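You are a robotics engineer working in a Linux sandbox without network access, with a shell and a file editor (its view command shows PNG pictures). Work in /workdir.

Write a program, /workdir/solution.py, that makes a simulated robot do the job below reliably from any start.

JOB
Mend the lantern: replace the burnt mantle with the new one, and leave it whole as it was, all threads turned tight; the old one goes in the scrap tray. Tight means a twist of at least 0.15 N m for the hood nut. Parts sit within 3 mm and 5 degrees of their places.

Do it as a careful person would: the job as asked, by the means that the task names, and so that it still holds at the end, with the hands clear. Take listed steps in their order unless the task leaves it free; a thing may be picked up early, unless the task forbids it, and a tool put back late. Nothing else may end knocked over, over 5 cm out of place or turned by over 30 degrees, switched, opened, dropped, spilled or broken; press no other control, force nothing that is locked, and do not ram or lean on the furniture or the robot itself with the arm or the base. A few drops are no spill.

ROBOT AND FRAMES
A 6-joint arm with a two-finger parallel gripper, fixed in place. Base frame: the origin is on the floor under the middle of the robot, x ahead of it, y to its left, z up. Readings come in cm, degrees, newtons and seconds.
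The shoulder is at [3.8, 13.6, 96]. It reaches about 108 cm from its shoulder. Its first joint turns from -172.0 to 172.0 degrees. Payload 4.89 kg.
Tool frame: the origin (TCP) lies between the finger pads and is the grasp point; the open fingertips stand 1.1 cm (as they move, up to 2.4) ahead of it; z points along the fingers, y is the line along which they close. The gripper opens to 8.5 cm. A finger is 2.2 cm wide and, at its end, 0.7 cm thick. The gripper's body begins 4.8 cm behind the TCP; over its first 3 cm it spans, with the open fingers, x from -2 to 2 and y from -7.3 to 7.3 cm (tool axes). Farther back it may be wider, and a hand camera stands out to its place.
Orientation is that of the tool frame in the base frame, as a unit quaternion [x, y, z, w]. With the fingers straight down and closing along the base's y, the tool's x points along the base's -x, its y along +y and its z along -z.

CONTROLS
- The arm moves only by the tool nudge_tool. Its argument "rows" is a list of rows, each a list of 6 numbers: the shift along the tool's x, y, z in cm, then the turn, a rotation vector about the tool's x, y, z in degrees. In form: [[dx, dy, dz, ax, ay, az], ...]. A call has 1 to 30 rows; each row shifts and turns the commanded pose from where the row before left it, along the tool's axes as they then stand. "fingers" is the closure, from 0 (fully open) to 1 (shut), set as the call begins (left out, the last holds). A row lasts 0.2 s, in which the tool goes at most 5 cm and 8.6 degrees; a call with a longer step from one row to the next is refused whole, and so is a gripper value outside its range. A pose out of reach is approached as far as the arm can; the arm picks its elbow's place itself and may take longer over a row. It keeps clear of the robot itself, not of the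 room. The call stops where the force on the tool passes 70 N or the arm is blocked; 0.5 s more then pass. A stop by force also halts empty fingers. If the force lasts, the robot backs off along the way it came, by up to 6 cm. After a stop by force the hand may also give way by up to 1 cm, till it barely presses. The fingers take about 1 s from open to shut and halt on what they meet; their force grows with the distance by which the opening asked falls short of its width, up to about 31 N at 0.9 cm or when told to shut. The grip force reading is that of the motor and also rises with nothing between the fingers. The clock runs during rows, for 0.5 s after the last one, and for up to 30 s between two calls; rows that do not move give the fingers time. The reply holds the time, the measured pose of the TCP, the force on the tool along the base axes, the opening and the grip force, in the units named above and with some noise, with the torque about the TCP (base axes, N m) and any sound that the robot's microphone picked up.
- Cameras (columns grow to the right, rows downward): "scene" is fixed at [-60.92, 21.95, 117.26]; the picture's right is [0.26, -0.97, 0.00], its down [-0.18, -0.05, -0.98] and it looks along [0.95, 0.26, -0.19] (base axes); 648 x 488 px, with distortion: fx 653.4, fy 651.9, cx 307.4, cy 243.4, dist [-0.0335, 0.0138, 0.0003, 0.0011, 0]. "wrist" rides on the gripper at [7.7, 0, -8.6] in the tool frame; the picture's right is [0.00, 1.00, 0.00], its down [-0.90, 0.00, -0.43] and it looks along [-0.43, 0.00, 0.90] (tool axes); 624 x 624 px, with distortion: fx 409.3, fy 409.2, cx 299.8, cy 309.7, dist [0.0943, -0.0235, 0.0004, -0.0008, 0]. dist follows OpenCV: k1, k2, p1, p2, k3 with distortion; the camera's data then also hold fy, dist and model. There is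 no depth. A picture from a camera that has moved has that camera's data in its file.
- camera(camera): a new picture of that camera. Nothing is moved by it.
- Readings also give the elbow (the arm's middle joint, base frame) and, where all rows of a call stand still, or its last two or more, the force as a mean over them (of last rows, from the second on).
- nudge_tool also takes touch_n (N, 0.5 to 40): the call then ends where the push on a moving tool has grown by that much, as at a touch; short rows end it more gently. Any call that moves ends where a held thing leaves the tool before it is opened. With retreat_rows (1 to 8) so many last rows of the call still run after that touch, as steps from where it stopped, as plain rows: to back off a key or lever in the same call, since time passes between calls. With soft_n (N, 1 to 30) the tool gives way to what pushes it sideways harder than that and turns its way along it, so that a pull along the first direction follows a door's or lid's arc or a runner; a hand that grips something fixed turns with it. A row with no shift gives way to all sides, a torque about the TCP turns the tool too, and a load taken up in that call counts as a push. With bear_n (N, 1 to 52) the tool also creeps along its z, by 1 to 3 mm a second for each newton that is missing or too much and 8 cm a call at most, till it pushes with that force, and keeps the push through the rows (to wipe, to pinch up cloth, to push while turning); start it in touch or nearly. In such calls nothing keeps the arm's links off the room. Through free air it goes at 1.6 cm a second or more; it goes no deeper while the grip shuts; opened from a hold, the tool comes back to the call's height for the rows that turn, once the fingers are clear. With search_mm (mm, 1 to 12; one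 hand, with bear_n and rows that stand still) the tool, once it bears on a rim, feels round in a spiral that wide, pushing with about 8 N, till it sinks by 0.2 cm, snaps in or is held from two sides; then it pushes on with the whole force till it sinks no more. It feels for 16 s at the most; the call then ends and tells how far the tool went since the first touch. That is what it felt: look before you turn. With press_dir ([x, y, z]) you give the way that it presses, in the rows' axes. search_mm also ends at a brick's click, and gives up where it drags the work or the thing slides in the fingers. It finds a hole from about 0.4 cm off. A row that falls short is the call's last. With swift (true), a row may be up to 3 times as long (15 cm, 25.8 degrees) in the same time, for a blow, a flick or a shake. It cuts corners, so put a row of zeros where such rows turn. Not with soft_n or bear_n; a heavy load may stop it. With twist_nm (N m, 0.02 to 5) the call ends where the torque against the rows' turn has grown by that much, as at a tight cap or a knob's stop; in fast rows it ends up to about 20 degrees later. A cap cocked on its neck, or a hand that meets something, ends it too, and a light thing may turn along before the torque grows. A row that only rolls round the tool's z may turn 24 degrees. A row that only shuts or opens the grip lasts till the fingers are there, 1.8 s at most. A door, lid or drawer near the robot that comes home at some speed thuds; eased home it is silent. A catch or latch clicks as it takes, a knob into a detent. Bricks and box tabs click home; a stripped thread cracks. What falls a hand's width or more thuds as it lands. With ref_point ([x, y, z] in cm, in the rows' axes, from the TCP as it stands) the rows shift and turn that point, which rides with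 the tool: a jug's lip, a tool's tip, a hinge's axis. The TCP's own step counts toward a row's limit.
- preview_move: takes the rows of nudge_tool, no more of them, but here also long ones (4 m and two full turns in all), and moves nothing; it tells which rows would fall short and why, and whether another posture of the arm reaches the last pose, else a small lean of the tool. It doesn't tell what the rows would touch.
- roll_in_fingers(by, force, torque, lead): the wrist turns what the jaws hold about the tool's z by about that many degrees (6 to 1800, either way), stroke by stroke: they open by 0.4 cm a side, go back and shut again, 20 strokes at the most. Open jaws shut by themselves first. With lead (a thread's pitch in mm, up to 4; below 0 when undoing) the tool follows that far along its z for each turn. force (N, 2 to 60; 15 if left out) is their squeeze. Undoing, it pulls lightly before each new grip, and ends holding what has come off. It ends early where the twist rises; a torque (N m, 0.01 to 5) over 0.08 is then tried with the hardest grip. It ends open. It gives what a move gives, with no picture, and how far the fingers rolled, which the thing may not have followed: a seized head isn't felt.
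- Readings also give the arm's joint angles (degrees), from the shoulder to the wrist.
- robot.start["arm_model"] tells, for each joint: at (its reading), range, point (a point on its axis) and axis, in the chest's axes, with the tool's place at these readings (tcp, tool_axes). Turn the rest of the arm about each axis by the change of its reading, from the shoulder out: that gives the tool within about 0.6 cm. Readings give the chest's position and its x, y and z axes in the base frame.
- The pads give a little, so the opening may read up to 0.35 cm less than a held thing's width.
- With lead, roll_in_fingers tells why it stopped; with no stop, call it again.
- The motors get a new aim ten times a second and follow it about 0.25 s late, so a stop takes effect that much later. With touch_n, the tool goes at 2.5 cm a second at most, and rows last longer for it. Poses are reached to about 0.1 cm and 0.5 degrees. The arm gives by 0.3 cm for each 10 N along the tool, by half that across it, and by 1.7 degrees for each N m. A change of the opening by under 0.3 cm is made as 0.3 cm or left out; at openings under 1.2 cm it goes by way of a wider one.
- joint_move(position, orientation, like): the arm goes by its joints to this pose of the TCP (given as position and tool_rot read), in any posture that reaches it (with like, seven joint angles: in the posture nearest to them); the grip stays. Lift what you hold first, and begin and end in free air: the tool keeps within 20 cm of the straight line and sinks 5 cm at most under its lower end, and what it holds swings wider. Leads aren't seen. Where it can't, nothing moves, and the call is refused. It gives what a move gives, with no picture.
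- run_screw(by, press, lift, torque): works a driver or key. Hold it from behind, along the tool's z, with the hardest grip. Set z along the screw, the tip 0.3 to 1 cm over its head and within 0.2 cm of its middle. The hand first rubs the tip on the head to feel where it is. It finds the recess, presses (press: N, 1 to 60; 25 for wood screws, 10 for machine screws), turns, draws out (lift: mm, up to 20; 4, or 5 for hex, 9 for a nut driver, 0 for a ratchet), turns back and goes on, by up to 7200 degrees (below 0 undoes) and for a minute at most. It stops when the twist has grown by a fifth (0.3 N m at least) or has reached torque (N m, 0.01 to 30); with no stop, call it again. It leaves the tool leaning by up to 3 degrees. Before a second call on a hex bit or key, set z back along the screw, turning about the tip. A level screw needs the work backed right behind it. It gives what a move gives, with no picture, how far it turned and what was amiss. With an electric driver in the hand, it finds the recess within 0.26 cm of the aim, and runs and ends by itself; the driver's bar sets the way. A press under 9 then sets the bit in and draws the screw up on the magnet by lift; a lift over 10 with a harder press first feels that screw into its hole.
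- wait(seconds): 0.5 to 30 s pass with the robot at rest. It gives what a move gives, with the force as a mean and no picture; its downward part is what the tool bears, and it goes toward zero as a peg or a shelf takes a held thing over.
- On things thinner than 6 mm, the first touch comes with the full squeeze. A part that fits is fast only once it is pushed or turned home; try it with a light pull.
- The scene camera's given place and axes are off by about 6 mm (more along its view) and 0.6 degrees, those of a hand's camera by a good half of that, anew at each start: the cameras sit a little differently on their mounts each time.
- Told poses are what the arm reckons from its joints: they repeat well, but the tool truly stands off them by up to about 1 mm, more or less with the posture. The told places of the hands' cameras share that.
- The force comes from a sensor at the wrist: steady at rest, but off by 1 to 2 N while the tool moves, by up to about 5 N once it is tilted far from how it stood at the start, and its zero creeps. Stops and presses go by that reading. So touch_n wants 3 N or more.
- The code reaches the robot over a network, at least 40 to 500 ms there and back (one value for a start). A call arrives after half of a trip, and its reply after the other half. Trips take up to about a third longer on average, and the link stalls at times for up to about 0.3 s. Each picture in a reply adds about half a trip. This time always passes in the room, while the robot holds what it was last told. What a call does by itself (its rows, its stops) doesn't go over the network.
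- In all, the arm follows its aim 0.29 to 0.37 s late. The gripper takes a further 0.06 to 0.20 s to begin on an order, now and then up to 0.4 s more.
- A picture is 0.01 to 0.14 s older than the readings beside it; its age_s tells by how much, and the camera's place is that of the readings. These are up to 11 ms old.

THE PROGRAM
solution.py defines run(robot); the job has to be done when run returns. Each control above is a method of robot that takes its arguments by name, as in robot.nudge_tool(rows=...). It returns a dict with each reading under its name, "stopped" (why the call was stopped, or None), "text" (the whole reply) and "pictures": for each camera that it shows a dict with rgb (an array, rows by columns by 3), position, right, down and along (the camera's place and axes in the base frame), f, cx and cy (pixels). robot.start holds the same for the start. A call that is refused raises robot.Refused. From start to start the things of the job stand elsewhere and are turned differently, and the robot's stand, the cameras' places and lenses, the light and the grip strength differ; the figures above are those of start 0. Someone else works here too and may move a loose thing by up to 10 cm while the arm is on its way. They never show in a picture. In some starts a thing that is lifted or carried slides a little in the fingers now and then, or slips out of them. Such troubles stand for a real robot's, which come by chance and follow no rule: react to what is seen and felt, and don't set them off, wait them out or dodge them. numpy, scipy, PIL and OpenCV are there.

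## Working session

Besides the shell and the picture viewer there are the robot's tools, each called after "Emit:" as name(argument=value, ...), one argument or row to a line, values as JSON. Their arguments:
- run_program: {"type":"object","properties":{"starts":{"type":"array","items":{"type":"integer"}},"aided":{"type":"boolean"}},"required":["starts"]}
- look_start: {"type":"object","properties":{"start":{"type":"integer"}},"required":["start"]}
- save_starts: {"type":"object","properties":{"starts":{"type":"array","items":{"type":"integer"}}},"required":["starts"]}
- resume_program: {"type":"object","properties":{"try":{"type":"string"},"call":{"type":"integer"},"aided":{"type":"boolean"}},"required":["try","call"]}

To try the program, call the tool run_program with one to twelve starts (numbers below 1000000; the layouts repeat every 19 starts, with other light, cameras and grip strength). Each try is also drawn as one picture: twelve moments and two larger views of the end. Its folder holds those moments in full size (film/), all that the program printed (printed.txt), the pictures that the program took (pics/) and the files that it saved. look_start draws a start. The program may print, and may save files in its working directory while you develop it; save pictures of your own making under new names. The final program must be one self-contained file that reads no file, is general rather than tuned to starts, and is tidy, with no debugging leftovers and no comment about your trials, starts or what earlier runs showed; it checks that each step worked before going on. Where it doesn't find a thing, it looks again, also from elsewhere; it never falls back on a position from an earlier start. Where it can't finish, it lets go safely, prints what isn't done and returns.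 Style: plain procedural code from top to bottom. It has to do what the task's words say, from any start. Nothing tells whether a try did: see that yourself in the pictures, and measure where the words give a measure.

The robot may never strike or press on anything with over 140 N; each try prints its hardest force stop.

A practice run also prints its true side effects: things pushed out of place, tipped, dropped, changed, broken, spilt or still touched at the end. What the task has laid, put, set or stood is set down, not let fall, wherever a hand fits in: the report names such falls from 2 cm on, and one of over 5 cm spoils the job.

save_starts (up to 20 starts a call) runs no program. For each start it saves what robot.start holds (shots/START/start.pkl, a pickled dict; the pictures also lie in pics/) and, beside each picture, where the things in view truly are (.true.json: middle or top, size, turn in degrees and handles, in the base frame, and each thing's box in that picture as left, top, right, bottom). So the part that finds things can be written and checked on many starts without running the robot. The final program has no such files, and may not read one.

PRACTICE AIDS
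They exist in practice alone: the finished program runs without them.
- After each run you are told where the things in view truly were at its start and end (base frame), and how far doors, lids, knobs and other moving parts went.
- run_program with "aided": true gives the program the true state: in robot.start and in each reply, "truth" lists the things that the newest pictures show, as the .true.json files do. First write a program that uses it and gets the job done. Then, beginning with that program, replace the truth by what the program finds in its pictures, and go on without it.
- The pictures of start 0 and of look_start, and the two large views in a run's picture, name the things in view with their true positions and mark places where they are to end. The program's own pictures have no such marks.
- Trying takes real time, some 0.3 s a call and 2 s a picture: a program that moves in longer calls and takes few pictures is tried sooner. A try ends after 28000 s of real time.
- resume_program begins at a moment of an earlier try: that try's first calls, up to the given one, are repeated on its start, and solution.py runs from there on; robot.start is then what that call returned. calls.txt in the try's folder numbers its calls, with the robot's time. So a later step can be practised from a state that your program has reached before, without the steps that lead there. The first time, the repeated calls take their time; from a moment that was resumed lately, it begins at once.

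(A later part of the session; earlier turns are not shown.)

```bash
cd /workdir; sed -n 1,520p main.py
```

```text
"""Replaces the burnt mantle of the gas lantern and puts the lantern together again.

The parts are found by fitting their turned shapes to the lines in the pictures. Lengths are in cm, angles in degrees.
"""
import cv2
import numpy as np
from scipy.optimize import least_squares
from scipy.spatial.transform import Rotation as Rot

UP = np.array([0.0, 0.0, 1.0])
LEVEL = np.eye(2, 3)
STILL = [0.0] * 6

# Profiles of the turned parts: radius, height over the foot, and 1 where the edge is sharp.
SHAPES = {
    "base": [(0, 0, 0), (6.2, 0.03, 0), (6.28, 0.23, 0), (6.36, 2.68, 0), (6.22, 3.25, 0), (5.65, 3.85, 0),
             (4.6, 4.4, 0), (1.2, 4.8, 0), (1.2, 6.0, 0), (3.52, 6.02, 0), (3.61, 7.31, 1), (3.15, 7.31, 1),
             (2.92, 6.61, 0), (0.86, 6.6, 0), (0.87, 7.79, 0), (0.37, 7.8, 0), (0.39, 18.26, 0), (0.3, 18.4, 0),
             (0.3, 19.36, 0), (0.21, 19.51, 0), (0, 19.5, 0)],
    "mantle": [(0, 0.1, 0), (0.42, 0.1, 1), (1.05, 0, 1), (1.05, 0.5, 1), (1.38, 0.98, 0), (1.52, 1.78, 0),
               (1.52, 2.92, 0), (1.38, 3.72, 0), (1.05, 4.2, 1), (1.05, 4.7, 1), (0.42, 4.56, 1), (0, 4.55, 0)],
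    "globe": [(0, 0, 0), (2.66, 0, 1), (2.9, 0, 1), (2.9, 8.0, 1), (2.66, 8.0, 1), (0, 8.0, 0)],
    "cap": [(0, 0.1, 0), (0.55, 0, 1), (2.35, 0, 1), (2.5, 0.15, 0), (2.5, 0.6, 0), (2.95, 0.58, 1), (3.0, 0.91, 1),
            (1.38, 0.9, 0), (1.38, 2.3, 1), (0.44, 2.3, 1), (0, 2.29, 0)],
    "hood": [(0, 0.05, 0), (4.97, 0.05, 1), (4.98, 0.28, 0), (2.05, 1.81, 0), (2.06, 3.38, 1), (0.44, 3.4, 1),
             (0, 3.39, 0)],
    "nut": [(0, 0, 0), (0.35, 0, 1), (0.81, 0, 1), (0.8, 0.3, 0), (1.16, 0.28, 1), (1.19, 1.3, 0), (0.97, 1.6, 0),
            (0, 1.59, 0)],
}
SHAPES["burnt"] = SHAPES["mantle"]
HEIGHT = {name: max(z for _, z, _ in shape) for name, shape in SHAPES.items()}
RADIUS = {name: max(r for r, _, _ in shape) for name, shape in SHAPES.items()}
TITLE = {"base": "the lantern", "burnt": "the burnt mantle", "mantle": "the new mantle", "globe": "the globe",
         "cap": "the heat cap", "hood": "the hood", "nut": "the hood nut"}
# Height of each part's foot over the lantern's foot when it is in its place.
SEAT = {"burnt": 7.8, "mantle": 7.8, "globe": 6.6, "cap": 14.0, "hood": 15.1, "nut": 18.5}
OUTSIDE = {name: SEAT[name] for name in ("hood", "nut")}
# The tilts at which a part can come to rest.
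RESTS = {"base": (0,), "burnt": (0, 90), "mantle": (0, 90), "globe": (0, 90), "cap": (0, 90, 131, 180),
         "hood": (0,), "nut": (0, 90, 180)}
# For a standing part: the height of the grip and the least height of the fingertips over its foot, the width there,
# whether it bears the hardest grip, and the leans of the hand with which it can go on and off the rod.
GRIP = {
    "nut": {"at": 0.8, "floor": 0.24, "width": 2.25, "hard": True, "leans": (0,)},
    "hood": {"at": 2.6, "floor": 2.1, "width": 4.0, "hard": True, "leans": (0, 15, 30)},
    "cap": {"at": 1.6, "floor": 1.24, "width": 2.7, "hard": True, "leans": (0, 15, 30)},
    "globe": {"at": 7.7, "floor": 0.2, "width": 5.8, "hard": False, "leans": (0, 15, 30)},
    "mantle": {"at": 2.35, "floor": 0.2, "width": 2.9, "hard": False, "leans": (33,)},
}
GRIP["burnt"] = GRIP["mantle"]
EITHER_WAY_UP = ("burnt", "mantle", "globe")
# Shares of an outline on lines that confirm a part where it is expected, and that count as a find in a search.
SEEN, FOUND = 0.5, 0.62
# Tilts up to which a part counts as standing, and from which on it counts as lying rather than leaning.
UPRIGHT, TOPPLED = 4, 45
NUT_TOP = SEAT["nut"] + HEIGHT["nut"]
BOARD_THICKNESS = 1.5
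TRAY_FLOOR, TRAY_RIM = 0.4, 3.0
PITCH, THREAD = 0.1, 0.6  # pitch and length of the nut's thread
TIGHT = 0.28  # N m, well over the 0.15 that is asked for
NUT_OPEN = 3.6  # opening of the fingers between two strokes at the nut
SPARE = 1.5  # how much wider than a part the fingers open
PAD = 1.15  # from the fingertips to the middle of the pads
ROLL_LIMIT = 168  # how far the wrist rolls either way
ANY_LEAN = (0, 15, -15, 30, -30)
# Offsets from the rod's seen place that are tried in turn, and how far the hand is swung round for each new attempt.
FEELERS = [(0, 0), (0, 0), (0.1, 0), (-0.05, 0.09), (-0.05, -0.09), (-0.1, 0), (0.05, 0.09), (0.05, -0.09),
           (0, 0.2), (0, -0.2), (0.2, 0), (-0.2, 0)]
RETRY_SWINGS = (0, 0, 30, -30, 0, 60, -60, 0, 30, -30, 90, -90)
CELL = 0.04  # grid of the filled profiles in SOLIDS

SOLIDS = {}
S = {}  # the robot, its last reply and commanded pose, and all that is known about the scene


class Mishap(Exception):
    """A step didn't work; it is worth looking again and starting it over."""


class Unfinished(Exception):
    """The job can't be finished."""


# ---------------------------------------------------------------- geometry

def unit(v):
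    return np.asarray(v, float) / np.linalg.norm(v)


def heading(yaw):
    return np.array([np.cos(np.radians(yaw)), np.sin(np.radians(yaw)), 0.0])


def yaw_of(v):
    return np.degrees(np.arctan2(v[1], v[0]))


def turn(rotvec):
    return cv2.Rodrigues(np.radians(np.asarray(rotvec, float)))[0]


def down(yaw, lean=0.0):
    """Tool axes with the fingers down and leaning towards the yaw; the camera is on the opposite side."""
    return turn([0, 0, yaw]) @ turn([0, -lean, 0]) @ np.diag([-1.0, 1.0, -1.0])


def tip_ahead(width):
    """How far the fingertips stand ahead of the TCP at this opening."""
    return 1.1 + 5.3 * (np.sqrt(1 - (0.656 - (8.5 - width) / 11.43) ** 2) - 0.755)


def part(name, foot, axis=UP):
    return {"name": name, "foot": np.array(foot, float), "axis": np.array(axis, float)}


def stack(foot, heights):
    """The lantern's base at this foot, and parts on its rod at these heights."""
    return [part("base", foot)] + [part(name, foot + height * UP) for name, height in heights.items()]


def middle(thing):
    return thing["foot"] + thing["axis"] * HEIGHT[thing["name"]] / 2


def tilt_of(thing):
    return np.degrees(np.arccos(np.clip(thing["axis"][2], -1, 1)))


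def extent(thing, way):
    """How far a part stands out from its middle along a direction."""
    along = thing["axis"] @ way
    across = np.sqrt(max(1 - along ** 2, 0))
    return max((z - HEIGHT[thing["name"]] / 2) * along + r * across for r, z, _ in SHAPES[thing["name"]])


def shifted(thing, change):
    """A part shifted by the first three numbers and turned about its middle by the last three."""
    axis = turn(change[3:]) @ thing["axis"]
    return part(thing["name"], middle(thing) + change[:3] - axis * HEIGHT[thing["name"]] / 2, axis)


def beyond(area, points):
    """How far points lie outside a level rectangle; negative inside it."""
    return (np.abs((points[..., :2] - area["centre"]) @ area["axes"]) - area["half"]).max(-1)


def ground(points):
    """Height of the table, board or tray under the points."""
    z = S["lantern"][2] - BOARD_THICKNESS * (beyond(S["board"], points) > 0)
    return z if S["tray"] is None else z + TRAY_FLOOR * (beyond(S["tray"], points) < -1)


def grounded(name, place, axis):
    """A part with its middle over a place and its lowest point on what is there."""
    thing = part(name, [0, 0, 0], axis)
    return part(name, [place[0], place[1], ground(place) + extent(thing, -UP)] - middle(thing), axis)


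def resting(name, place, axis=UP):
    """A part over a place, tipped from this axis to the nearest way in which it can rest there."""
    axis = -axis if name in EITHER_WAY_UP and axis[2] < 0 else axis
    tilt = min(RESTS[name], key=lambda rest: abs(rest - tilt_of(part(name, [0, 0, 0], axis))))
    return grounded(name, place, turn(tilt * heading(yaw_of(axis) + 90)) @ UP)


def level_grid(centre, radius, step):
    g = np.arange(-radius, radius + step / 2, step)
    return centre + np.stack(np.meshgrid(g, g, [0.0]), -1)[:, :, 0]


# ---------------------------------------------------------------- pictures

def project(pic, points):
    d = (points - pic["eye"]) @ pic["axes"]
    depth = np.maximum(d[..., 2], 0.1)
    x, y = np.clip(d[..., 0] / depth, -1.3, 1.3), np.clip(d[..., 1] / depth, -1.3, 1.3)
    k1, k2, p1, p2, k3 = pic["dist"]
    r2 = x * x + y * y
    g = 1 + r2 * (k1 + r2 * (k2 + r2 * k3))
    return np.stack([pic["cx"] + pic["f"] * (x * g + 2 * p1 * x * y + p2 * (r2 + 2 * x * x)),
                     pic["cy"] + pic["fy"] * (y * g + p1 * (r2 + 2 * y * y) + 2 * p2 * x * y)], -1)


def rays(pic, pixels):
    lens = np.array([[pic["f"], 0, pic["cx"]], [0, pic["fy"], pic["cy"]], [0, 0, 1]])
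    xy = cv2.undistortPoints(np.asarray(pixels, float).reshape(-1, 1, 2), lens, pic["dist"])[:, 0]
    d = np.column_stack([xy, np.ones(len(xy))]) @ pic["axes"].T
    return d / np.linalg.norm(d, axis=1, keepdims=True)


def sample(image, pixels):
    flat = pixels.reshape(-1, 2).astype(np.float32)
    n = len(flat)
    flat = np.pad(flat, ((0, 512 - n % 512), (0, 0))).reshape(-1, 512, 2)
    out = cv2.remap(image, flat, None, cv2.INTER_LINEAR, borderMode=cv2.BORDER_CONSTANT)
    return out.reshape((-1,) + image.shape[2:])[:n].reshape(pixels.shape[:-1] + image.shape[2:])


def mounted(pic, fix):
    """The picture with its camera shifted and turned by the correction of its mount."""
    return dict(pic, eye=pic["told_eye"] + pic["told_axes"] @ fix[:3], axes=pic["told_axes"] @ turn(fix[3:]))


def prepare(raw, hand=None):
    """Makes maps of the colour ratios and of the edges from a picture."""
    u, _, v = np.linalg.svd(np.column_stack([raw["right"], raw["down"], raw["along"]]))
    pic = {"f": raw["f"], "fy": raw.get("fy", raw["f"]), "cx": raw["cx"], "cy": raw["cy"], "hand": hand,
           "dist": np.array(raw.get("dist", np.zeros(5)), float), "size": np.array(raw["rgb"].shape[1::-1]),
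           "told_eye": np.array(raw["position"], float), "told_axes": u @ v}
    rgb = raw["rgb"].astype(np.float32)
    soft = cv2.GaussianBlur(rgb, (0, 0), 0.9)
    logs = np.log(soft + 8)
    pic["colour"] = np.dstack([logs[..., 0] - logs[..., 1], logs[..., 2] - logs[..., 1], logs.mean(2)])
    level = cv2.GaussianBlur(rgb, (0, 0), 4) + 15
    mix = np.array([[0.15, 0.15, 0.15], [1, -1, 0], [0, -1, 1]], np.float32).T
    gx = (cv2.Sobel(soft, cv2.CV_32F, 1, 0, scale=0.125) / level) @ mix
    gy = (cv2.Sobel(soft, cv2.CV_32F, 0, 1, scale=0.125) / level) @ mix
    edge = np.dstack([(gx * gx).sum(2), 2 * (gx * gy).sum(2), (gy * gy).sum(2)]) / 0.03 ** 2
    grain = cv2.medianBlur(np.minimum(100 * np.sqrt(edge[..., 0] + edge[..., 2]), 55).astype(np.uint8), 41) / 100
    pic["edge"] = (edge - grain[..., None] ** 2 * [1, 0, 1]).astype(np.float32)
    return mounted(pic, np.zeros(6))


def strength(pic, name, pixels, normals):
    """Strength of an edge across the normals; about 1 for a clear one. The edges of glass are fainter."""
    t, nx, ny = sample(pic["edge"], pixels), normals[..., 0], normals[..., 1]
    edge = np.sqrt(np.maximum(t[..., 0] * nx * nx + t[..., 1] * nx * ny + t[..., 2] * ny * ny, 0))
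    return edge * (1.5 if name == "globe" else 1.0)


def inside(thing, points):
    """Which points lie within a part."""
    name = thing["name"]
    if name not in SOLIDS:
        corners = np.round(np.array(SHAPES[name])[:, :2] / CELL).astype(np.int32) + [0, 3]
        solid = np.zeros((corners[:, 1].max() + 4, corners[:, 0].max() + 4), np.uint8)
        SOLIDS[name] = cv2.erode(cv2.fillPoly(solid, [corners], 1), np.ones((3, 3), np.uint8)) > 0
    solid = SOLIDS[name]
    d = points - thing["foot"]
    z = d @ thing["axis"]
    r = np.sqrt(np.maximum((d * d).sum(-1) - z * z, 0))
    return solid[np.clip(z / CELL + 3.5, 0, solid.shape[0] - 1).astype(int),
                 np.clip(r / CELL + 0.5, 0, solid.shape[1] - 1).astype(int)]


def in_view(pic, points):
    """Which points are in the picture and not behind the gripper."""
    pixels = project(pic, points)
    seen = ((pixels >= 4) & (pixels < pic["size"] - 4)).all(-1)
    if pic["hand"] is None:
        return seen
    p, R, width = pic["hand"]
    eye, d = (pic["eye"] - p) @ R, (points - pic["eye"]) @ R
    d = np.where(np.abs(d) < 1e-6, 1e-6, d)
    tip, h = tip_ahead(width), width / 2
    boxes = [((-2.1, -9, -20), (2.1, 9, -4.6))]
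    for x, y0, y1, z in ((1.25, h - 0.08, h + 0.95, tip + 0.15), (1.0, h + 0.5, h + 1.5, tip - 1.0),
                         (1.5, h - 0.2, h + 2.0, tip - 3.4), (1.5, h, h + 4.2, tip - 4.2),
                         (2.15, min(h - 0.3, 1.3), 9, tip - 5.3)):
        boxes += [((-x, y0, -20), (x, y1, z)), ((-x, -y1, -20), (x, -y0, z))]
    for low, high in boxes:
        a, b = (np.array(low) - eye) / d, (np.array(high) - eye) / d
        enter, leave = np.minimum(a, b).max(-1), np.maximum(a, b).min(-1)
        seen &= ~((enter < leave) & (enter < 1) & (leave > 0))
    return seen


def in_sight(pic, points, things):
    """Which points are in view and not behind any of the things, glass apart."""
    seen = in_view(pic, points)
    to_eye = pic["eye"] - points[seen]
    steps = np.r_[np.arange(0.12, 4, 0.14), np.arange(4, 24, 0.25)]
    way = points[seen, None] + (to_eye / np.linalg.norm(to_eye, axis=1, keepdims=True))[:, None] * steps[:, None]
    free = np.ones(len(way), bool)
    for thing in things:
        if thing["name"] != "globe":
            free &= ~inside(thing, way).any(1)
    seen[seen] = free
    return seen


def outline(pic, thing, others, gap=4.0):
    """A part's visible outline points, from its foot and a gap in pixels apart, and their normals in the picture."""
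    shape = np.array(SHAPES[thing["name"]], float)
    across = unit(np.cross([0.0, 1.0, 0.0] if abs(thing["axis"][1]) < 0.9 else [1.0, 0.0, 0.0], thing["axis"]))
    axes = np.array([across, np.cross(thing["axis"], across), thing["axis"]])
    eye = axes @ (pic["eye"] - thing["foot"])
    rho, bearing = max(np.hypot(eye[0], eye[1]), 1e-6), np.arctan2(eye[1], eye[0])
    nr, nz = np.diff(shape[:, 1]), -np.diff(shape[:, 0])
    points, tangents = [], []
    for i in range(1, len(shape) - 1):
        r, z, sharp = shape[i]
        spacing = gap * np.hypot(rho, eye[2] - z) / pic["f"]
        a = np.linspace(0, 2 * np.pi, int(max(2 * np.pi * r / spacing, 8)), endpoint=False)
        below, above = (nr[j] * (rho * np.cos(a - bearing) - r) + nz[j] * (eye[2] - z) > 0 for j in (i - 1, i))
        a = a[(below != above) | (below & (sharp > 0))]
        points.append(np.column_stack([r * np.cos(a), r * np.sin(a), z + 0 * a]))
        tangents.append(np.column_stack([-np.sin(a), np.cos(a), 0 * a]))
        limb = (r - nz[i] * (eye[2] - z) / nr[i]) / rho if abs(nr[i]) > 0.2 else 2
        if abs(limb) < 1:
            for a in (bearing + np.arccos(limb), bearing - np.arccos(limb)):
                ends = np.array([[q[0] * np.cos(a), q[0] * np.sin(a), q[1]] for q in shape[i:i + 2]])
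                n = int(np.linalg.norm(np.diff(project(pic, thing["foot"] + ends @ axes), axis=0)) / gap + 0.5)
                points.append(ends[0] + np.outer((np.arange(n) + 0.5) / max(n, 1), ends[1] - ends[0]))
                tangents.append(np.tile(unit(ends[1] - ends[0]), (n, 1)))
    arms, tangents = np.vstack(points) @ axes, np.vstack(tangents) @ axes
    seen = in_sight(pic, thing["foot"] + arms, [thing, *others])
    arms, tangents = arms[seen], tangents[seen]
    along = project(pic, thing["foot"] + arms + 0.02 * tangents) - project(pic, thing["foot"] + arms)
    return arms, along[:, ::-1] * [1, -1] / (np.linalg.norm(along, axis=1, keepdims=True) + 1e-9)


def match(pic, thing, others, reach):
    """Finds for each outline point the best line within reach (pixels): where it is, its weight and how far off."""
    arms, normals = outline(pic, thing, others)
    pixels = project(pic, thing["foot"] + arms)
    s = np.arange(-reach - 0.5, reach + 0.6, 0.5)
    line = pixels[:, None] + normals[:, None] * s[:, None]
    side = 1.5 * normals[:, None, ::-1] * [1, -1]
    g = sum(strength(pic, thing["name"], line + k * side, normals[:, None]) for k in (-1, 0, 1)) / 3
    peak = (g[:, 1:-1] >= g[:, :-2]) & (g[:, 1:-1] > g[:, 2:])
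    k = np.argmax(peak * np.sqrt(g[:, 1:-1]) * np.exp(-(s[1:-1] / reach) ** 2), 1)
    i = np.arange(len(k))
    a, b, c = g[i, k], g[i, k + 1], g[i, k + 2]
    off = s[k + 1] + 0.25 * np.clip((c - a) / np.maximum(2 * b - a - c, 1e-6), -1, 1)
    return arms, normals, pixels + normals * off[:, None], peak[i, k] * np.clip(b / 0.8, 0, 1), off


def views(pic, things, others=()):
    """For each thing: the picture, the thing and what may hide it."""
    return [(pic, thing, [o for o in [*things, *others] if o is not thing]) for thing in things]


def share_on_lines(scene):
    """The share of the outlines that lies on lines; a miss counts less where the picture is washed out to white."""
    hits, misses = 0, 0
    for pic, thing, others in scene:
        arms, _, _, weight, off = match(pic, thing, others, 3)
        good = (weight > 0.4) & (np.abs(off) < 1.5)
        white = sample(pic["colour"], project(pic, thing["foot"] + arms))[:, 2] > 5.55
        hits, misses = hits + good.sum(), misses + np.where(white, 0.4, 1.0)[~good].sum()
    return hits / max(hits + misses, 20)


def fit(scene, sigma, reaches=(6, 4, 2.5, 2)):
    """Fits the numbers that scene() turns into views to the pictures' lines; they are expected within sigma of zero.

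    Returns the numbers and the share of the outlines that then lies on lines."""
    x = np.zeros(len(sigma))
    for reach in reaches:
        before = scene(x)
        found = [match(*view, reach) for view in before]

        def misses(v):
            out = [v / sigma]
            for (pic, thing, _), (_, was, _), (arms, normals, goal, weight, _) in zip(scene(v), before, found):
                points = thing["foot"] + arms + np.cross(np.cross(was["axis"], thing["axis"]), arms)
                e = ((project(pic, points) - goal) * normals).sum(1) / (0.3 * reach)
                out.append(weight * np.sign(e) * np.sqrt(np.log1p(e * e)))
            return np.concatenate(out)

        x = least_squares(misses, x, x_scale=sigma, max_nfev=6).x
    return x, share_on_lines(scene(x))


def refit(pic, things, ways, others=(), reaches=(6, 4, 2.5, 2)):
    """Moves things together along the ways (shifts and turns of a likely size) till they fit the picture."""
    ways = np.array(ways, float)
    x, score = fit(lambda v: views(pic, [shifted(t, v @ ways) for t in things], others), np.ones(len(ways)), reaches)
    return [shifted(t, x @ ways) for t in things], score


def slide_to_lines(pic, thing, others, radius, plane=LEVEL):
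    """The part shifted in a plane, within the radius, to where most of its outline lies on lines, and a score."""
    arms, normals = outline(pic, thing, others, gap=6.0)
    step = 1.7 * np.linalg.norm(pic["eye"] - middle(thing)) / pic["f"]
    shifts = level_grid(np.zeros(3), radius, max(step, radius / 25))[..., :2].reshape(-1, 2) @ plane
    pixels = project(pic, thing["foot"] + shifts[:, None] + arms)
    scores = np.tanh(strength(pic, thing["name"], pixels, normals) / 1.5).sum(1) / max(len(arms), 15)
    return part(thing["name"], thing["foot"] + shifts[np.argmax(scores)], thing["axis"]), scores.max()


def coloured_like(pic, name, points):
    """From 0 to 1, how far the colour at the points is that of a part, the tray, the board or the table."""
    red, blue, light = np.moveaxis(sample(pic["colour"], project(pic, points)) - S["wood"], -1, 0)
    grey = (blue > 0.23) & (red > -0.33) & (red < 0.06)
    like = {"board": (red > -0.06) & (red < 0.15) & (blue > -0.25) & (blue < 0.085), "tray": red > 0.4,
            "table": (blue < 0.25) & (red > -0.15), "base": red < -0.33, "hood": red < -0.33,
            "nut": ((blue < -0.27) & (red < 0.35)) | ((light > 0.35) & (red < -0.1) & (blue < 0.2)),
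            "globe": (blue > 0.06) & (red < -0.02 - 0.5 * blue) & (red > -0.33),
            "cap": grey, "mantle": grey & (light > -0.05), "burnt": grey & (light < 0.05)}[name]
    return (like * in_view(pic, points)).astype(np.float32)


# ---------------------------------------------------------------- finding things in pictures

def spot_lantern(pic):
    """The foot of the whole lantern, from its green tank and hood, anywhere within the arm's reach; or None."""
    red, blue, _ = np.moveaxis(pic["colour"], -1, 0)
    green = (np.clip((-red - 0.08) / 0.15, 0, 1) * (blue < 0)).astype(np.float32)
    pixels = np.argwhere(green[::3, ::3] > 0.5)[:, ::-1] * 3
    if len(pixels) < 20:
        return None
    aims = rays(pic, pixels[::len(pixels) // 600 + 1])
    front = -aims * [1, 1, 0] / np.linalg.norm(aims[:, :2], axis=1, keepdims=True)
    probes = np.array([(r * np.cos(a), r * np.sin(a), z, weight) for a in np.radians(np.arange(-90, 91, 22.5))
                       for r, z, weight in ((5.8, 2, 1), (4.4, 15.4, 1), (7.2, 0.5, -1))]
                      + [(0, y, z, -1.5) for y, z in ((-5.9, 15.3), (5.9, 15.3), (-7.2, 2.5), (7.2, 2.5), (0, 19.3))])
    arms = probes[:, :1] * front[:, None] + probes[:, 1:2] * np.cross(UP, front)[:, None] + probes[:, 2:3] * UP
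    feet = pic["eye"] + aims * np.geomspace(20, 300, 70)[:, None, None] - 16.5 * UP
    scores = sample(green, project(pic, feet[:, :, None] + arms)) @ probes[:, 3]
    scores[np.linalg.norm(feet - S["shoulder"], axis=2) > 110] = -np.inf
    best, best_score = None, FOUND
    for _ in range(10):
        foot = feet[np.unravel_index(np.argmax(scores), scores.shape)]
        far = np.linalg.norm(foot - pic["eye"])
        scores[np.linalg.norm(feet - foot, axis=2) < 0.04 * far] = -np.inf
        reaches = [reach for reach in (16, 10, 6, 4) if reach < 1.5 * pic["f"] / far] + [2.5, 2]
        things, score = refit(pic, stack(foot, OUTSIDE), 0.05 * far * np.eye(3, 6), reaches=reaches)
        if score > best_score:
            best, best_score = things[0]["foot"], score
        if score > 0.8:
            break
    return best


def spot_area(pics, name, heights=(0,)):
    """The rectangle round the largest patch that has the board's or tray's colour at all these heights; or None."""
    cells = level_grid(S["lantern"], 60, 0.5)
    masks = [[coloured_like(pic, name, cells + height * UP) for height in heights] for pic in pics]
    mask = np.min(masks, axis=1).max(0).astype(np.uint8)
    count, labels, stats, _ = cv2.connectedComponentsWithStats(cv2.morphologyEx(mask, cv2.MORPH_OPEN, np.ones((3, 3))))
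    if count < 2:
        return None
    patch = cells[labels == 1 + np.argmax(stats[1:, cv2.CC_STAT_AREA])][:, :2]
    centre, size, angle = cv2.minAreaRect(patch.astype(np.float32))
    angle += 90 * (size[1] > size[0])
    angle += 180 * (heading(angle + 90) @ (S["lantern"] - S["shoulder"]) < 0)
    return {"centre": np.array(centre), "axes": np.array([heading(angle), heading(angle + 90)])[:, :2].T,
            "half": np.sort(size)[::-1] / 2 + 0.25}


def spot_tray(pics):
    tray = spot_area(pics, "tray", (0, TRAY_RIM))
    return tray if tray is not None and np.abs(tray["half"] - [8, 6]).max() < 1.5 else None


def known_things(but=None):
    """The base and all parts whose places are known."""
    things = stack(S["lantern"], S["on_rod"]) + list(S["loose"].values())
    return [thing for thing in things if thing["name"] != but]


def fit_resting(pic, thing):
    """Fits a part that rests on the board, the table or the tray to a picture."""
    lying = UPRIGHT < tilt_of(thing) < 180 - UPRIGHT
    ways = [[1, 0, 0, 0, 0, 0], [0, 1, 0, 0, 0, 0]] + [[0, 0, 0, 0, 0, 15]] * bool(lying)
    size = HEIGHT[thing["name"]] * pic["f"] / np.linalg.norm(pic["eye"] - middle(thing))
    reaches = [reach for reach in (14, 10, 7) if lying and reach < 0.07 * size] + [4, 2.5, 2]
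    (thing,), score = refit(pic, [thing], ways, known_things(but=thing["name"]), reaches)
    if thing["name"] == "nut" and not lying and unit(pic["eye"] - middle(thing))[2] > 0.5:
        # The nut has much the same outline either way up; upside down it shows its dark hole.
        face = middle(thing) + extent(thing, UP) * UP
        probes = np.array([face] + [face + 0.6 * heading(yaw) for yaw in range(0, 360, 45)])
        light = sample(pic["colour"], project(pic, probes))[:, 2]
        hole = light[1:].min() - light[0] > 0.2
        score = score + 0.2 * hole if hole == (tilt_of(thing) > 90) else 0
    return thing, score


def likely_places(pic, name):
    """Places on and round the board that are worth a closer search for a part, and how far round them to search.

    They are those with the part's colour, and those where its outline would lie on lines if it stood there."""
    cells = level_grid(np.r_[S["board"]["centre"], 0], S["board"]["half"][0] + 8, 0.25)
    cells[..., 2] = ground(cells) + min(HEIGHT[name] / 2, 3)
    # Off the board only the bare table is searched, not the floor or the leaflet with its drawings of the parts.
    seen, off_board, box = in_view(pic, cells), beyond(S["board"], cells), (int(8 * RADIUS[name]) + 41,) * 2
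    bare = cv2.blur(coloured_like(pic, "table", cells), box) > 0.55 * cv2.blur(seen.astype(np.float32), box)
    allowed = seen & ((off_board < 0) | (bare & (off_board < 25)))
    for other in known_things(but=name):
        if other["name"] != "globe" and name != "base":
            allowed &= np.linalg.norm((cells - middle(other))[..., :2], axis=2) > 0.9 * RADIUS[other["name"]]
    like = coloured_like(pic, name, cells)
    inner, outer = int(6.4 * min(RADIUS[name], HEIGHT[name])) | 1, int(16 * RADIUS[name]) | 1
    peaks = (cv2.blur(like, (inner, inner)) - 0.8 * cv2.blur(like, (outer, outer))) * allowed
    peaks[off_board > 0] *= 0.6
    places = []
    while len(places) < 6 and peaks.max() > 0.12:
        places.append(cells[np.unravel_index(np.argmax(peaks), peaks.shape)])
        peaks[np.linalg.norm(cells - places[-1], axis=2) < 1.5 * RADIUS[name]] = 0
    tiles = cells[::20, ::20][allowed[::20, ::20]]
    places += [middle(thing) for thing in likely_poses(pic, name, [0], tiles, 3.5)]
    return places, 0.7 + 0.4 * RADIUS[name]


def colour_score(pic, thing):
    """From 0 to 1, how far the picture has a part's colour where the part is supposed to be."""
    name = thing["name"]
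    if name == "globe" and tilt_of(thing) < UPRIGHT:
        return 1.0
    return min(4 * coloured_like(pic, name, level_grid(middle(thing), 0.6 * RADIUS[name], 0.2)).mean(), 1)


def fit_leaning(pic, thing):
    """Fits a part that leans on something to a picture; so free a fit has to score higher to count as much."""
    ways, others = np.diag([0.5, 0.5, 0.5, 10, 10, 10]), known_things(but=thing["name"])
    (thing,), score = refit(pic, [thing], ways, others, reaches=(10, 6, 4, 2.5, 2))
    sunk = ground(middle(thing)) - middle(thing)[2] + extent(thing, -UP)
    if abs(sunk) < 0.8:
        # One view tells the distance only roughly, so a part that is near the ground is taken to touch it.
        sight = pic["eye"] - middle(thing)
        thing = shifted(thing, np.r_[sunk * sight / sight[2], 0, 0, 0])
    return thing, (score - 0.12) * (sunk < 0.8)


def likely_poses(pic, name, tilts, places, radius):
    """The few poses with these tilts, near the places and in full sight, whose outlines lie best on lines."""
    others = known_things(but=name)
    yaws = range(0, 360, 15 if len(tilts) == 1 else 30)
```

```bash
cd /workdir; sed -n 520,1010p main.py
```

```text
    yaws = range(0, 360, 15 if len(tilts) == 1 else 30)
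    axes = [turn(tilt * heading(yaw + 90)) @ UP for tilt in tilts for yaw in (yaws if tilt % 180 else [0])
            if not (name in EITHER_WAY_UP and tilt == 90 and yaw >= 180)]
    guesses = [slide_to_lines(pic, grounded(name, place, axis), others, radius) for place in places for axis in axes]
    guesses.sort(key=lambda guess: -guess[1])
    return [thing for thing, _ in guesses[:40] if in_full_sight(pic, thing, others)][:3]


def best_pose(pic, name, places, radius):
    """The pose of a part near the places that fits the picture best, and its score."""
    fits = [fit_resting(pic, resting(name, middle(guess), guess["axis"]))
            for tilt in RESTS[name] for guess in likely_poses(pic, name, [tilt], places, radius)]
    fits = [(thing, score * colour_score(pic, thing)) for thing, score in fits]
    if all(score < 0.75 for _, score in fits):
        tilts = range(15, 90 if name in EITHER_WAY_UP + ("hood",) else 180, 15)
        leaning = [fit_leaning(pic, guess) for some in (tilts[:3], tilts[3:])
                   for guess in likely_poses(pic, name, some, places[:2], radius)]
        fits += [(thing, score * colour_score(pic, thing)) for thing, score in leaning]
    return max(fits, key=lambda found: found[1], default=(None, 0))


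def in_full_sight(pic, thing, others):
    body = level_grid(middle(thing), 0.7 * RADIUS[thing["name"]], 0.35 * RADIUS[thing["name"]]).reshape(-1, 3)
    return in_sight(pic, np.vstack([body, body + extent(thing, UP) * UP]), others).mean() > 0.7


def spot_part(pic, name, least):
    """A part that stands or lies anywhere in the picture, if it scores this much; or None."""
    thing, score = best_pose(pic, name, *likely_places(pic, name))
    return thing if score > least else None


# ---------------------------------------------------------------- moving

def tool_now():
    """The measured place and axes of the tool."""
    return np.array(S["reply"]["position"], float), Rot.from_quat(S["reply"]["tool_rot"]).as_matrix()


def wrist_angle():
    return S["reply"]["joint angles"][-1]


def yaw_and_lean():
    """The commanded yaw and lean; the yaw is counted as the wrist has wound, so it may pass 180 degrees."""
    wound = S["reply"]["joint angles"][0] - wrist_angle()
    yaw = wound + (yaw_of(S["R"][:, 1]) - 90 - wound + 180) % 360 - 180
    return yaw, np.degrees(np.arctan2(S["R"][:, 2] @ heading(yaw), -S["R"][2, 2]))


def fell_short():
    return "out of reach" in S["reply"]["text"]


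def nudge(rows, **options):
    """Runs rows, keeps track of the commanded pose, and notices when a held part is gone."""
    S["reply"] = reply = S["robot"].nudge_tool(rows=np.array(rows, float).tolist(), **options)
    for row in rows:
        S["p"], S["R"] = S["p"] + S["R"] @ row[:3], S["R"] @ turn(row[3:])
    if reply["stopped"] or fell_short():
        S["p"], S["R"] = tool_now()
    if S["held"] and reply["gripper_width"] < S["held"]["width"] - 0.36:
        S["held"] = None
        raise Mishap("it slipped out of the fingers")
    return reply


def move(p, yaw=None, lean=None, step=4.0, **options):
    """Goes straight to a pose; tells whether it was stopped on the way."""
    yaw0, lean0 = yaw_and_lean()
    swing = np.array([0 if yaw is None else yaw - yaw0, 0 if lean is None else lean - lean0])
    shift = np.array(p, float) - S["p"]
    n = int(max(np.linalg.norm(shift) / step, np.linalg.norm(swing) / 7)) + 1
    axes = [S["R"]] + [down(*([yaw0, lean0] + swing * (i + 1) / n)) for i in range(n)]
    rows = [np.r_[a.T @ shift / n, Rot.from_matrix(a.T @ b).as_rotvec(degrees=True)] for a, b in zip(axes, axes[1:])]
    for i in range(0, n, 30):
        if nudge(rows[i:i + 30], **options)["stopped"] or fell_short():
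            break
    return bool(S["reply"]["stopped"])


def go(p, yaw=None, lean=None, step=4.0):
    """Goes to a pose through free air."""
    if move(p, yaw, lean, step) and move(p, yaw, lean, 0.5, touch_n=6):
        raise Mishap("the hand was stopped on its way")


def feel(rise, step, touch=4):
    """Goes straight up or down, slowly, till it touches something; tells whether it did."""
    return move(S["p"] + rise * UP, step=step, touch_n=touch)


def settle():
    """Takes out what is left between the commanded and the measured pose."""
    p, R = S["p"], S["R"]
    for _ in range(3):
        now_p, now_R = tool_now()
        twist = Rot.from_matrix(now_R.T @ R).as_rotvec(degrees=True)
        if np.linalg.norm((p - now_p)[:2]) < 0.05 and abs((p - now_p)[2]) < 0.1 and np.linalg.norm(twist) < 0.4:
            return
        nudge([0.8 * np.r_[np.clip(R.T @ (p - now_p), -1, 1), np.clip(twist, -3, 3)]])
        S["p"], S["R"] = p, R


def jaws(width):
    """Asks for an opening; gives the one that is reached."""
    return nudge([STILL], fingers=float(np.clip(1 - width / 8.5, 0, 1)))["gripper_width"]


def roll(angle, rise=0.0, **options):
    """Rolls about the tool's z, and then rises along it; tells whether it was stopped."""
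    n = int(abs(angle) / 23) + 1
    return bool(nudge([[0, 0, 0, 0, 0, angle / n]] * n + [[0, 0, -rise, 0, 0, 0]] * bool(rise), **options)["stopped"])


def held_part(p, R):
    """The held part as it stands with the tool at this pose."""
    return part(S["held"]["name"], p + R @ S["held"]["foot"], R @ S["held"]["axis"])


def take_as_held(thing, width):
    """Notes a part's pose in the tool's frame, and the opening at which it is held."""
    p, R = tool_now()
    S["held"] = {"name": thing["name"], "foot": (thing["foot"] - p) @ R, "axis": thing["axis"] @ R, "width": width}


def hang(p, thing=None):
    """How far the hand, or the part in it, reaches below the TCP."""
    return 2.7 if thing is None else max(2.7, p[2] - middle(thing)[2] + extent(thing, -UP))


def clear_height(p, thing=None):
    """The height of the TCP at which the hand, with this part in it, passes over the lantern."""
    return S["lantern"][2] + (NUT_TOP if "nut" in S["on_rod"] else HEIGHT["base"]) + 1.3 + hang(p, thing)


def rise_clear(*poses):
    """Goes straight up till the hand passes over everything, also when turned to these axes; gives that height."""
    z = max(clear_height(S["p"], S["held"] and held_part(S["p"], R)) for R in (S["R"], *poses))
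    if S["p"][2] < z - 0.05:
        go([*S["p"][:2], z], step=2.0)
    return z


def travel(p, yaw, lean):
    """Goes up, and across to over a place; if the arm's reach ends on the way, the hand is turned further in."""
    z = max(rise_clear(down(yaw, lean)), p[2])
    go([p[0], p[1], z], yaw, lean)
    if fell_short():
        go([*(S["shoulder"] + 60 * heading(yaw_of(S["p"] - S["shoulder"])))[:2], S["p"][2]])
        go([*S["p"][:2], z], yaw, lean)
        go([p[0], p[1], z])


# ---------------------------------------------------------------- planning

def arm_at(angles):
    """The points and axes of the joints and the pose of the tool at these joint angles."""
    arm = S["arm"]
    R, t, points, axes = arm["chest axes"], arm["chest"], [], []
    for point, axis, change in zip(arm["point"], arm["axis"], angles - arm["at"]):
        points.append(R @ point + t)
        axes.append(R @ axis)
        step = turn(axes[-1] * change)
        R, t = step @ R, step @ (t - points[-1]) + points[-1]
    return np.array(points), np.array(axes), R @ arm["tcp"] + t, R @ arm["tool_axes"].T


def posture(p, yaw, lean):
    """The joints' points with the tool at this pose; None if the arm can't take it with ease."""
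    arm, R = S["arm"], down(yaw, lean)
    angles = arm["at"].copy()
    angles[0] += yaw_of(p - S["shoulder"]) - yaw_of(arm_at(angles)[2] - S["shoulder"])
    angles[-1] = angles[0] - yaw
    for _ in range(30):
        points, axes, tcp, tool = arm_at(angles)
        miss = np.r_[p - tcp, 30 * cv2.Rodrigues(R @ tool.T)[0].ravel()]
        if np.linalg.norm(miss) < 0.05:
            free = (angles > arm["range"][:, 0] + 8) & (angles < arm["range"][:, 1] - 8)
            return points if free[np.ptp(arm["range"], axis=1) > 0].all() and 20 < angles[-2] < 160 else None
        jacobian = np.hstack([np.cross(axes, tcp - points), 30 * axes]).T
        change = np.degrees(jacobian.T @ np.linalg.solve(jacobian @ jacobian.T + 0.5 * np.eye(6), miss))
        angles += change / max(1, np.abs(change).max() / 20)
    return None


def within_reach(p, yaw):
    """The place, drawn in towards the shoulder till the hand can stand there with its fingers down."""
    p = np.array(p, float)
    for _ in range(20):
        if posture(p, yaw, 0) is not None:
            break
        p -= 2 * heading(yaw_of(p - S["shoulder"]))
    return p


def obstacles(but=()):
    """Upright cylinders (x, y, radius, top) round all that stands on the table."""
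    x, y, z = S["lantern"]
    out = list(S["blocked"])
    if "base" not in but:
        out += [(x, y, radius, z + top) for radius, top in ((6.4, 3.6), (5.4, 4.6), (3.7, 7.4), (0.5, NUT_TOP))]
        out += [(x, y, RADIUS[name], z + height + HEIGHT[name]) for name, height in S["on_rod"].items()]
    for name, thing in S["loose"].items():
        if name not in but:
            radius = max(extent(thing, heading(yaw)) for yaw in range(0, 360, 30))
            out.append((*middle(thing)[:2], radius, middle(thing)[2] + extent(thing, UP)))
    if "tray" not in but:
        tray = S["tray"]
        out += [(*(tray["centre"] + tray["axes"] @ ((tray["half"] - 3.2) * (u, v))), 3.5, z + TRAY_RIM)
                for u in (-1, -0.33, 0.33, 1) for v in (-1, 0, 1)]
    return np.array(out + [(0, 0, 0, -100)])


def gaps_to(cylinders, points):
    """The level gaps between points and each of the cylinders."""
    return np.linalg.norm(points[..., None, :2] - cylinders[:, :2], axis=-1) - cylinders[:, 2]


def room_for(thing, p, yaw, lean, width):
    """The least gap round the hand and wrist when they come down to a part; -inf where the arm can't go."""
    joints = posture(p, yaw, lean)
    if joints is None or posture([p[0], p[1], clear_height(p, thing)], yaw, lean) is None:
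        return -np.inf
    h, tip = min(width + SPARE, 8.5) / 2, tip_ahead(width)
    fingers = [(x, side * y, z, r) for side in (-1, 1) for x, y, z, r in (
        (-0.6, h + 0.35, tip - 0.5, 0.5), (0.6, h + 0.35, tip - 0.5, 0.5), (0, h + 0.4, tip - 2.2, 1.1),
        (0, h + 1.2, tip - 4.2, 1.4), (0, 0.35 * h + 3.9, -6.2, 2.0))]
    balls = np.array(fingers + [(8.3, 0, -10, 3.2), (0, 0, -7, 2.5), (0, 0, -11, 4.2), (0, 0, -16, 4.5),
                                (0, 0, -20, 5.0), (0, 0, -24, 6.0), (0, 0, -28, 5.5)])
    centres = np.vstack([p + balls[:, :3] @ down(yaw, lean).T, joints[-3:], joints[-3:].mean(0)])
    radii = np.r_[balls[:, 3], [6.0] * 4]
    others = obstacles(but=[thing["name"], "base" if np.linalg.norm((thing["foot"] - S["lantern"])[:2]) < 1 else None,
                            "tray" if beyond(S["tray"], middle(thing)) < 0 else None])
    aside, above = gaps_to(others, centres), centres[:, 2:] - others[:, 3]
    gaps = np.hypot(np.maximum(aside, 0), np.maximum(above, 0)).min(1) - radii
    heights = centres[:, 2] - S["lantern"][2]
    # What stands behind the board or beside it isn't surveyed, so the hand goes there only if it has to.
    along, back = ((centres[:, :2] - S["board"]["centre"]) @ S["board"]["axes"]).T
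    unknown = np.minimum(S["board"]["half"][0] + 5 - np.abs(along), S["board"]["half"][1] + 2 + 0.25 * heights - back)
    unknown = (unknown - radii).min()
    return min(gaps.min(), (heights - radii)[len(fingers):].min(), max(unknown, 0.3 + 0.03 * unknown))


def tips_below(lean):
    """How far the corners of the fingertips reach below the middle of the pads."""
    return PAD * np.cos(np.radians(lean)) + 1.1 * abs(np.sin(np.radians(lean)))


def grip_place(thing, yaw, lean, width, offset):
    """Where the TCP has to be to grip a part, with the fingertips clear of what is under them."""
    grip = GRIP[thing["name"]]
    if tilt_of(thing) < TOPPLED:
        pad, floor = thing["foot"] + grip["at"] * thing["axis"], thing["foot"][2] + grip["floor"]
    else:
        pad, floor = middle(thing), middle(thing)[2] - extent(thing, -UP) + 0.2
    if thing["name"] == "globe" and width == HEIGHT["globe"]:
        # From end to end, the pads have to meet the rims of the open tube.
        pad -= (RADIUS["globe"] - 0.6) * down(yaw, lean)[:, 2]
    pad[2] = max(pad[2], floor + tips_below(lean))
    return pad + offset * heading(yaw) - (tip_ahead(width) - PAD) * down(yaw, lean)[:, 2]


def easy_yaws(first=None, every=15):
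    """Yaws of the hand at these intervals, those that face away from the shoulder first; a retry shifts the order."""
    first = S["yaw"] if first is None else first
    yaws = first + np.arange(-360, 361, every)
    return sorted(yaws[np.abs(yaws - S["yaw"]) < 170], key=lambda yaw: abs(yaw - S["yaw"] - S["swing"]))


def holds_on(thing, leans, offsets=(0,)):
    """The ways (yaw, lean, width, offset along the yaw) to grip a part, the easiest first."""
    name, tilt = thing["name"], tilt_of(thing)
    width = GRIP[name]["width"] if tilt < TOPPLED or name != "cap" else 2 * RADIUS[name]
    if not UPRIGHT < tilt < 180 - UPRIGHT:
        ways = [(yaw, width) for yaw in easy_yaws()]
    else:
        along = yaw_of(thing["axis"])
        ways = [(yaw, width) for yaw in easy_yaws(along, 180)]
        if name in EITHER_WAY_UP and tilt > TOPPLED:
            ways += [(yaw, HEIGHT[name]) for yaw in easy_yaws(along + 90, 180)]
        if name == "nut" and tilt > TOPPLED:
            ways += [(yaw, 2 * extent(thing, heading(yaw + 90))) for yaw in easy_yaws(along + 15, 30)]
    return [(yaw, lean, width, offset) for offset in offsets for lean in leans for yaw, width in ways]


def roomiest(holds, things, least):
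    """The first hold with ample room at all the things, else the one with most, if that is the least needed."""
    best, most = None, least
    for hold in holds:
        room = min(room_for(thing, grip_place(thing, *hold), *hold[:3]) for thing in things)
        if room > 1.0:
            return hold
        if room > most + 0.02:
            best, most = hold, room
    return best


def place_for_held(place, yaw, lean):
    """The held part at rest over a place with the hand turned so, and where the TCP is then."""
    turned = held_part(np.zeros(3), down(yaw, lean))
    thing = resting(turned["name"], place, turned["axis"])
    return thing, middle(thing) - middle(turned) + (extent(turned, -UP) - extent(thing, -UP)) * UP


def free_place(yaws, lean):
    """A clear place for the held part, on a short way that passes over nothing, and the first yaw that suits it."""
    name = S["held"]["name"]
    cells = level_grid(S["lantern"], 46, 2.0).reshape(-1, 3)
    others = obstacles()
    if "mantle" in S["loose"]:
        # The new mantle needs room for the leaning hand, and a free way to the lantern.
        mantle = middle(S["loose"]["mantle"])
        others = np.vstack([others, [(x, y, 3, 0) for x, y, _ in mantle - np.outer([0, 6, 12], heading(S["yaw"]))],
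                            [(x, y, -1, 0) for x, y, _ in np.linspace(mantle, S["lantern"], 8)]])
    gaps = gaps_to(others, cells).min(1) - RADIUS[name]
    edge = -beyond(S["board"], cells) - RADIUS[name]
    far = np.linalg.norm((cells - S["shoulder"])[:, :2], axis=1)
    score = (np.minimum(np.minimum(gaps, edge + 1), 5.5) - 0.05 * np.linalg.norm(cells - S["lantern"], axis=1)
             - 0.3 * np.maximum(far - 80, 0))
    ways = np.linspace(S["lantern"], cells, 16)
    for other in S["loose"].values():
        aside = np.linalg.norm((ways - middle(other))[..., :2], axis=2).min(0)
        score -= 0.5 * np.maximum(RADIUS[name] + RADIUS[other["name"]] + 2 - aside, 0)
    for i in np.argsort(-score)[:150]:
        for yaw in yaws:
            thing, p = place_for_held(cells[i], yaw, lean)
            if min(gaps[i], edge[i]) > 1.5 and room_for(thing, p, yaw, lean, S["held"]["width"]) > 1.5:
                return cells[i], yaw
    raise Unfinished(f"there is no free place for {TITLE[name]}")


# ---------------------------------------------------------------- looking

def look():
    raw = S["robot"].camera(camera="wrist")["pictures"]["wrist"]
    return mounted(prepare(raw, (*tool_now(), S["reply"]["gripper_width"])), S["fix"])


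def look_from_above(place, yaw):
    """A wide view of a place, from as near to it as the arm reaches; it may show more of the board's length."""
    travel(within_reach(np.r_[place[:2], S["lantern"][2] + 30] - 6 * heading(yaw), yaw), yaw, 0)
    pic = look()
    board = spot_area(S["board_pics"] + [pic], "board")
    longer, wider = board["half"] - S["board"]["half"]
    if longer > 1 > wider:
        S["board"], S["board_pics"] = board, S["board_pics"] + [pic]
    return pic


def look_closely(thing):
    """A view of a part from as near as there is room for the hand."""
    for rise in (5, 9, 14):
        p = middle(thing) + (extent(thing, UP) + rise) * UP
        for lean, yaw in ((lean, yaw) for lean in (0, 20) for yaw in easy_yaws(every=30)):
            if room_for(thing, p, yaw, lean, 8.5) > 1.5:
                travel(p * [1, 1, 0], yaw, lean)
                feel(p[2] - S["p"][2], 0.5)
                return look()
    return look_from_above(middle(thing), yaw_of(S["lantern"] - middle(thing)))


def lookouts(first):
    """Wide views of the table: round a place first, then all along the board, facing one way after the other."""
    yield look_from_above(first, S["yaw"])
    board = S["board"]
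    places = [board["centre"] + board["axes"][:, 0] * board["half"][0] * k for k in (-0.65, -0.3, 0.05, 0.45)]
    places.sort(key=lambda place: np.linalg.norm(place - first[:2]))
    for swing in (0, 90, -90):
        for place in places:
            yield look_from_above(place, S["yaw"] + swing)


def measure_lantern(pic, perhaps=()):
    """Brings the lantern's place up to date, also if it was moved; tells whether it is in the picture.

    Those parts that are perhaps on the rod may hide some of it."""
    others = list(S["loose"].values()) + ([held_part(*tool_now())] if S["held"] else [])

    def fitted(foot):
        base, *above = stack(foot, {name: SEAT[name] for name in perhaps} | S["on_rod"])
        (base,), score = refit(pic, [base], 0.5 * np.eye(2, 6), above + others)
        return base["foot"], score

    foot, score = fitted(S["lantern"])
    if score < FOUND:
        guesses = [slide_to_lines(pic, part("base", [*place[:2], foot[2]]), others, 5)[0]["foot"]
                   for place in likely_places(pic, "base")[0]]
        foot, score = max([(foot, score)] + [fitted(guess) for guess in guesses], key=lambda found: found[1])
    if score > SEEN:
        S["lantern"] = foot
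    return score > SEEN


def measure_held(pic):
    """Brings the held part's pose in the fingers up to date: it may have slid down or turned between the pads."""
    p, R = tool_now()
    was, others = held_part(p, R), known_things()
    shifts = [np.r_[size * way, 0, 0, 0] for size, way in zip((0.3, 0.1, 0.4), R.T)]
    (thing,), score = refit(pic, [was], shifts, others)
    for slide in (0, 0.7, -0.7):
        if score < 0.8:
            guess, _ = slide_to_lines(pic, shifted(was, np.r_[slide * R[:, 2], 0, 0, 0]), others, 0.7, R.T[::2])
            (guess,), guess_score = refit(pic, [guess], shifts, others)
            if guess_score > score + 0.03:
                thing, score = guess, guess_score
    (tilted,), tilted_score = refit(pic, [thing], shifts + [np.r_[0, 0, 0, 6 * R[:, 1]]], others, (8, 5, 3, 2))
    if tilted_score > score + 0.07:
        thing, score = tilted, tilted_score
    if score < SEEN:
        raise Mishap("it isn't seen in the fingers as it should be")
    take_as_held(thing, S["held"]["width"])


def spot_on_rod(pic, name, heights):
    """The one of these heights at which a part is seen on the rod; or None."""
    others = known_things(but=name)
    for height in heights:
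        guess = part(name, S["lantern"] + height * UP)
        (thing,), score = refit(pic, [guess], np.diag([0.1, 0.1, 0.4, 0, 0, 0])[:3], others)
        aside, found = np.linalg.norm((thing["foot"] - S["lantern"])[:2]), (thing["foot"] - S["lantern"])[2]
        if score > FOUND and aside < 0.3 and found > SEAT[name] - 0.3:
            return SEAT[name] if found < SEAT[name] + 0.3 else found
    return None


def where(name):
    """A part on the rod or on the table; None if it is held or lost."""
    if name in S["on_rod"]:
        return part(name, S["lantern"] + S["on_rod"][name] * UP)
    return S["loose"].get(name)


def forget(name):
    S["on_rod"].pop(name, None)
    S["loose"].pop(name, None)


def measure(name, radius):
    """Measures a part anew from where the hand is; it has to be within the radius of where it was."""
    pic, was = look(), where(name)
    if name in S["on_rod"]:
        seen = measure_lantern(pic)
    else:
        thing, _ = slide_to_lines(pic, was, known_things(but=name), radius)
        S["loose"][name], score = fit_resting(pic, thing)
        seen = score > SEEN
    if not seen or np.linalg.norm(middle(where(name)) - middle(was)) > radius:
        raise Mishap("it isn't where it was")
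    return where(name)


def find_on_table(name, first):
    """Searches the table for a part, from a place outwards; a find counts when two nearer views bear it out."""
    for pic in lookouts(first):
        thing = spot_part(pic, name, SEEN)
        if thing is None:
            continue
        thing, far_score = best_pose(look_from_above(middle(thing), S["yaw"] + 30), name, [middle(thing)], 2.0)
        if far_score < SEEN:
            continue
        thing, score = best_pose(look_closely(thing), name, [middle(thing)], 1.5)
        if score > max(SEEN, 2 * FOUND - far_score):
            S["loose"][name] = thing
            return
    raise Unfinished(f"{TITLE[name]} isn't to be found")


def find(name):
    """Searches the rod and then the table for a part that is lost."""
    jaws(8.5)
    last = S["p"]
    for pic in lookouts(S["lantern"]):
        if measure_lantern(pic, [name]):
            break
    else:
        raise Unfinished("the lantern isn't to be seen")
    travel(S["lantern"], S["yaw"], 0)
    pic = look()
    measure_lantern(pic, [name])
    height = spot_on_rod(pic, name, np.arange(SEAT[name], HEIGHT["base"], 0.8))
    if height is None:
        find_on_table(name, last)
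    else:
        S["on_rod"][name] = height


def find_tray(pics):
    """Brings the tray's place up to date from these pictures, or else from further wide views."""
    tray, wide = spot_tray(pics), lookouts(S["lantern"])
    while tray is None:
```

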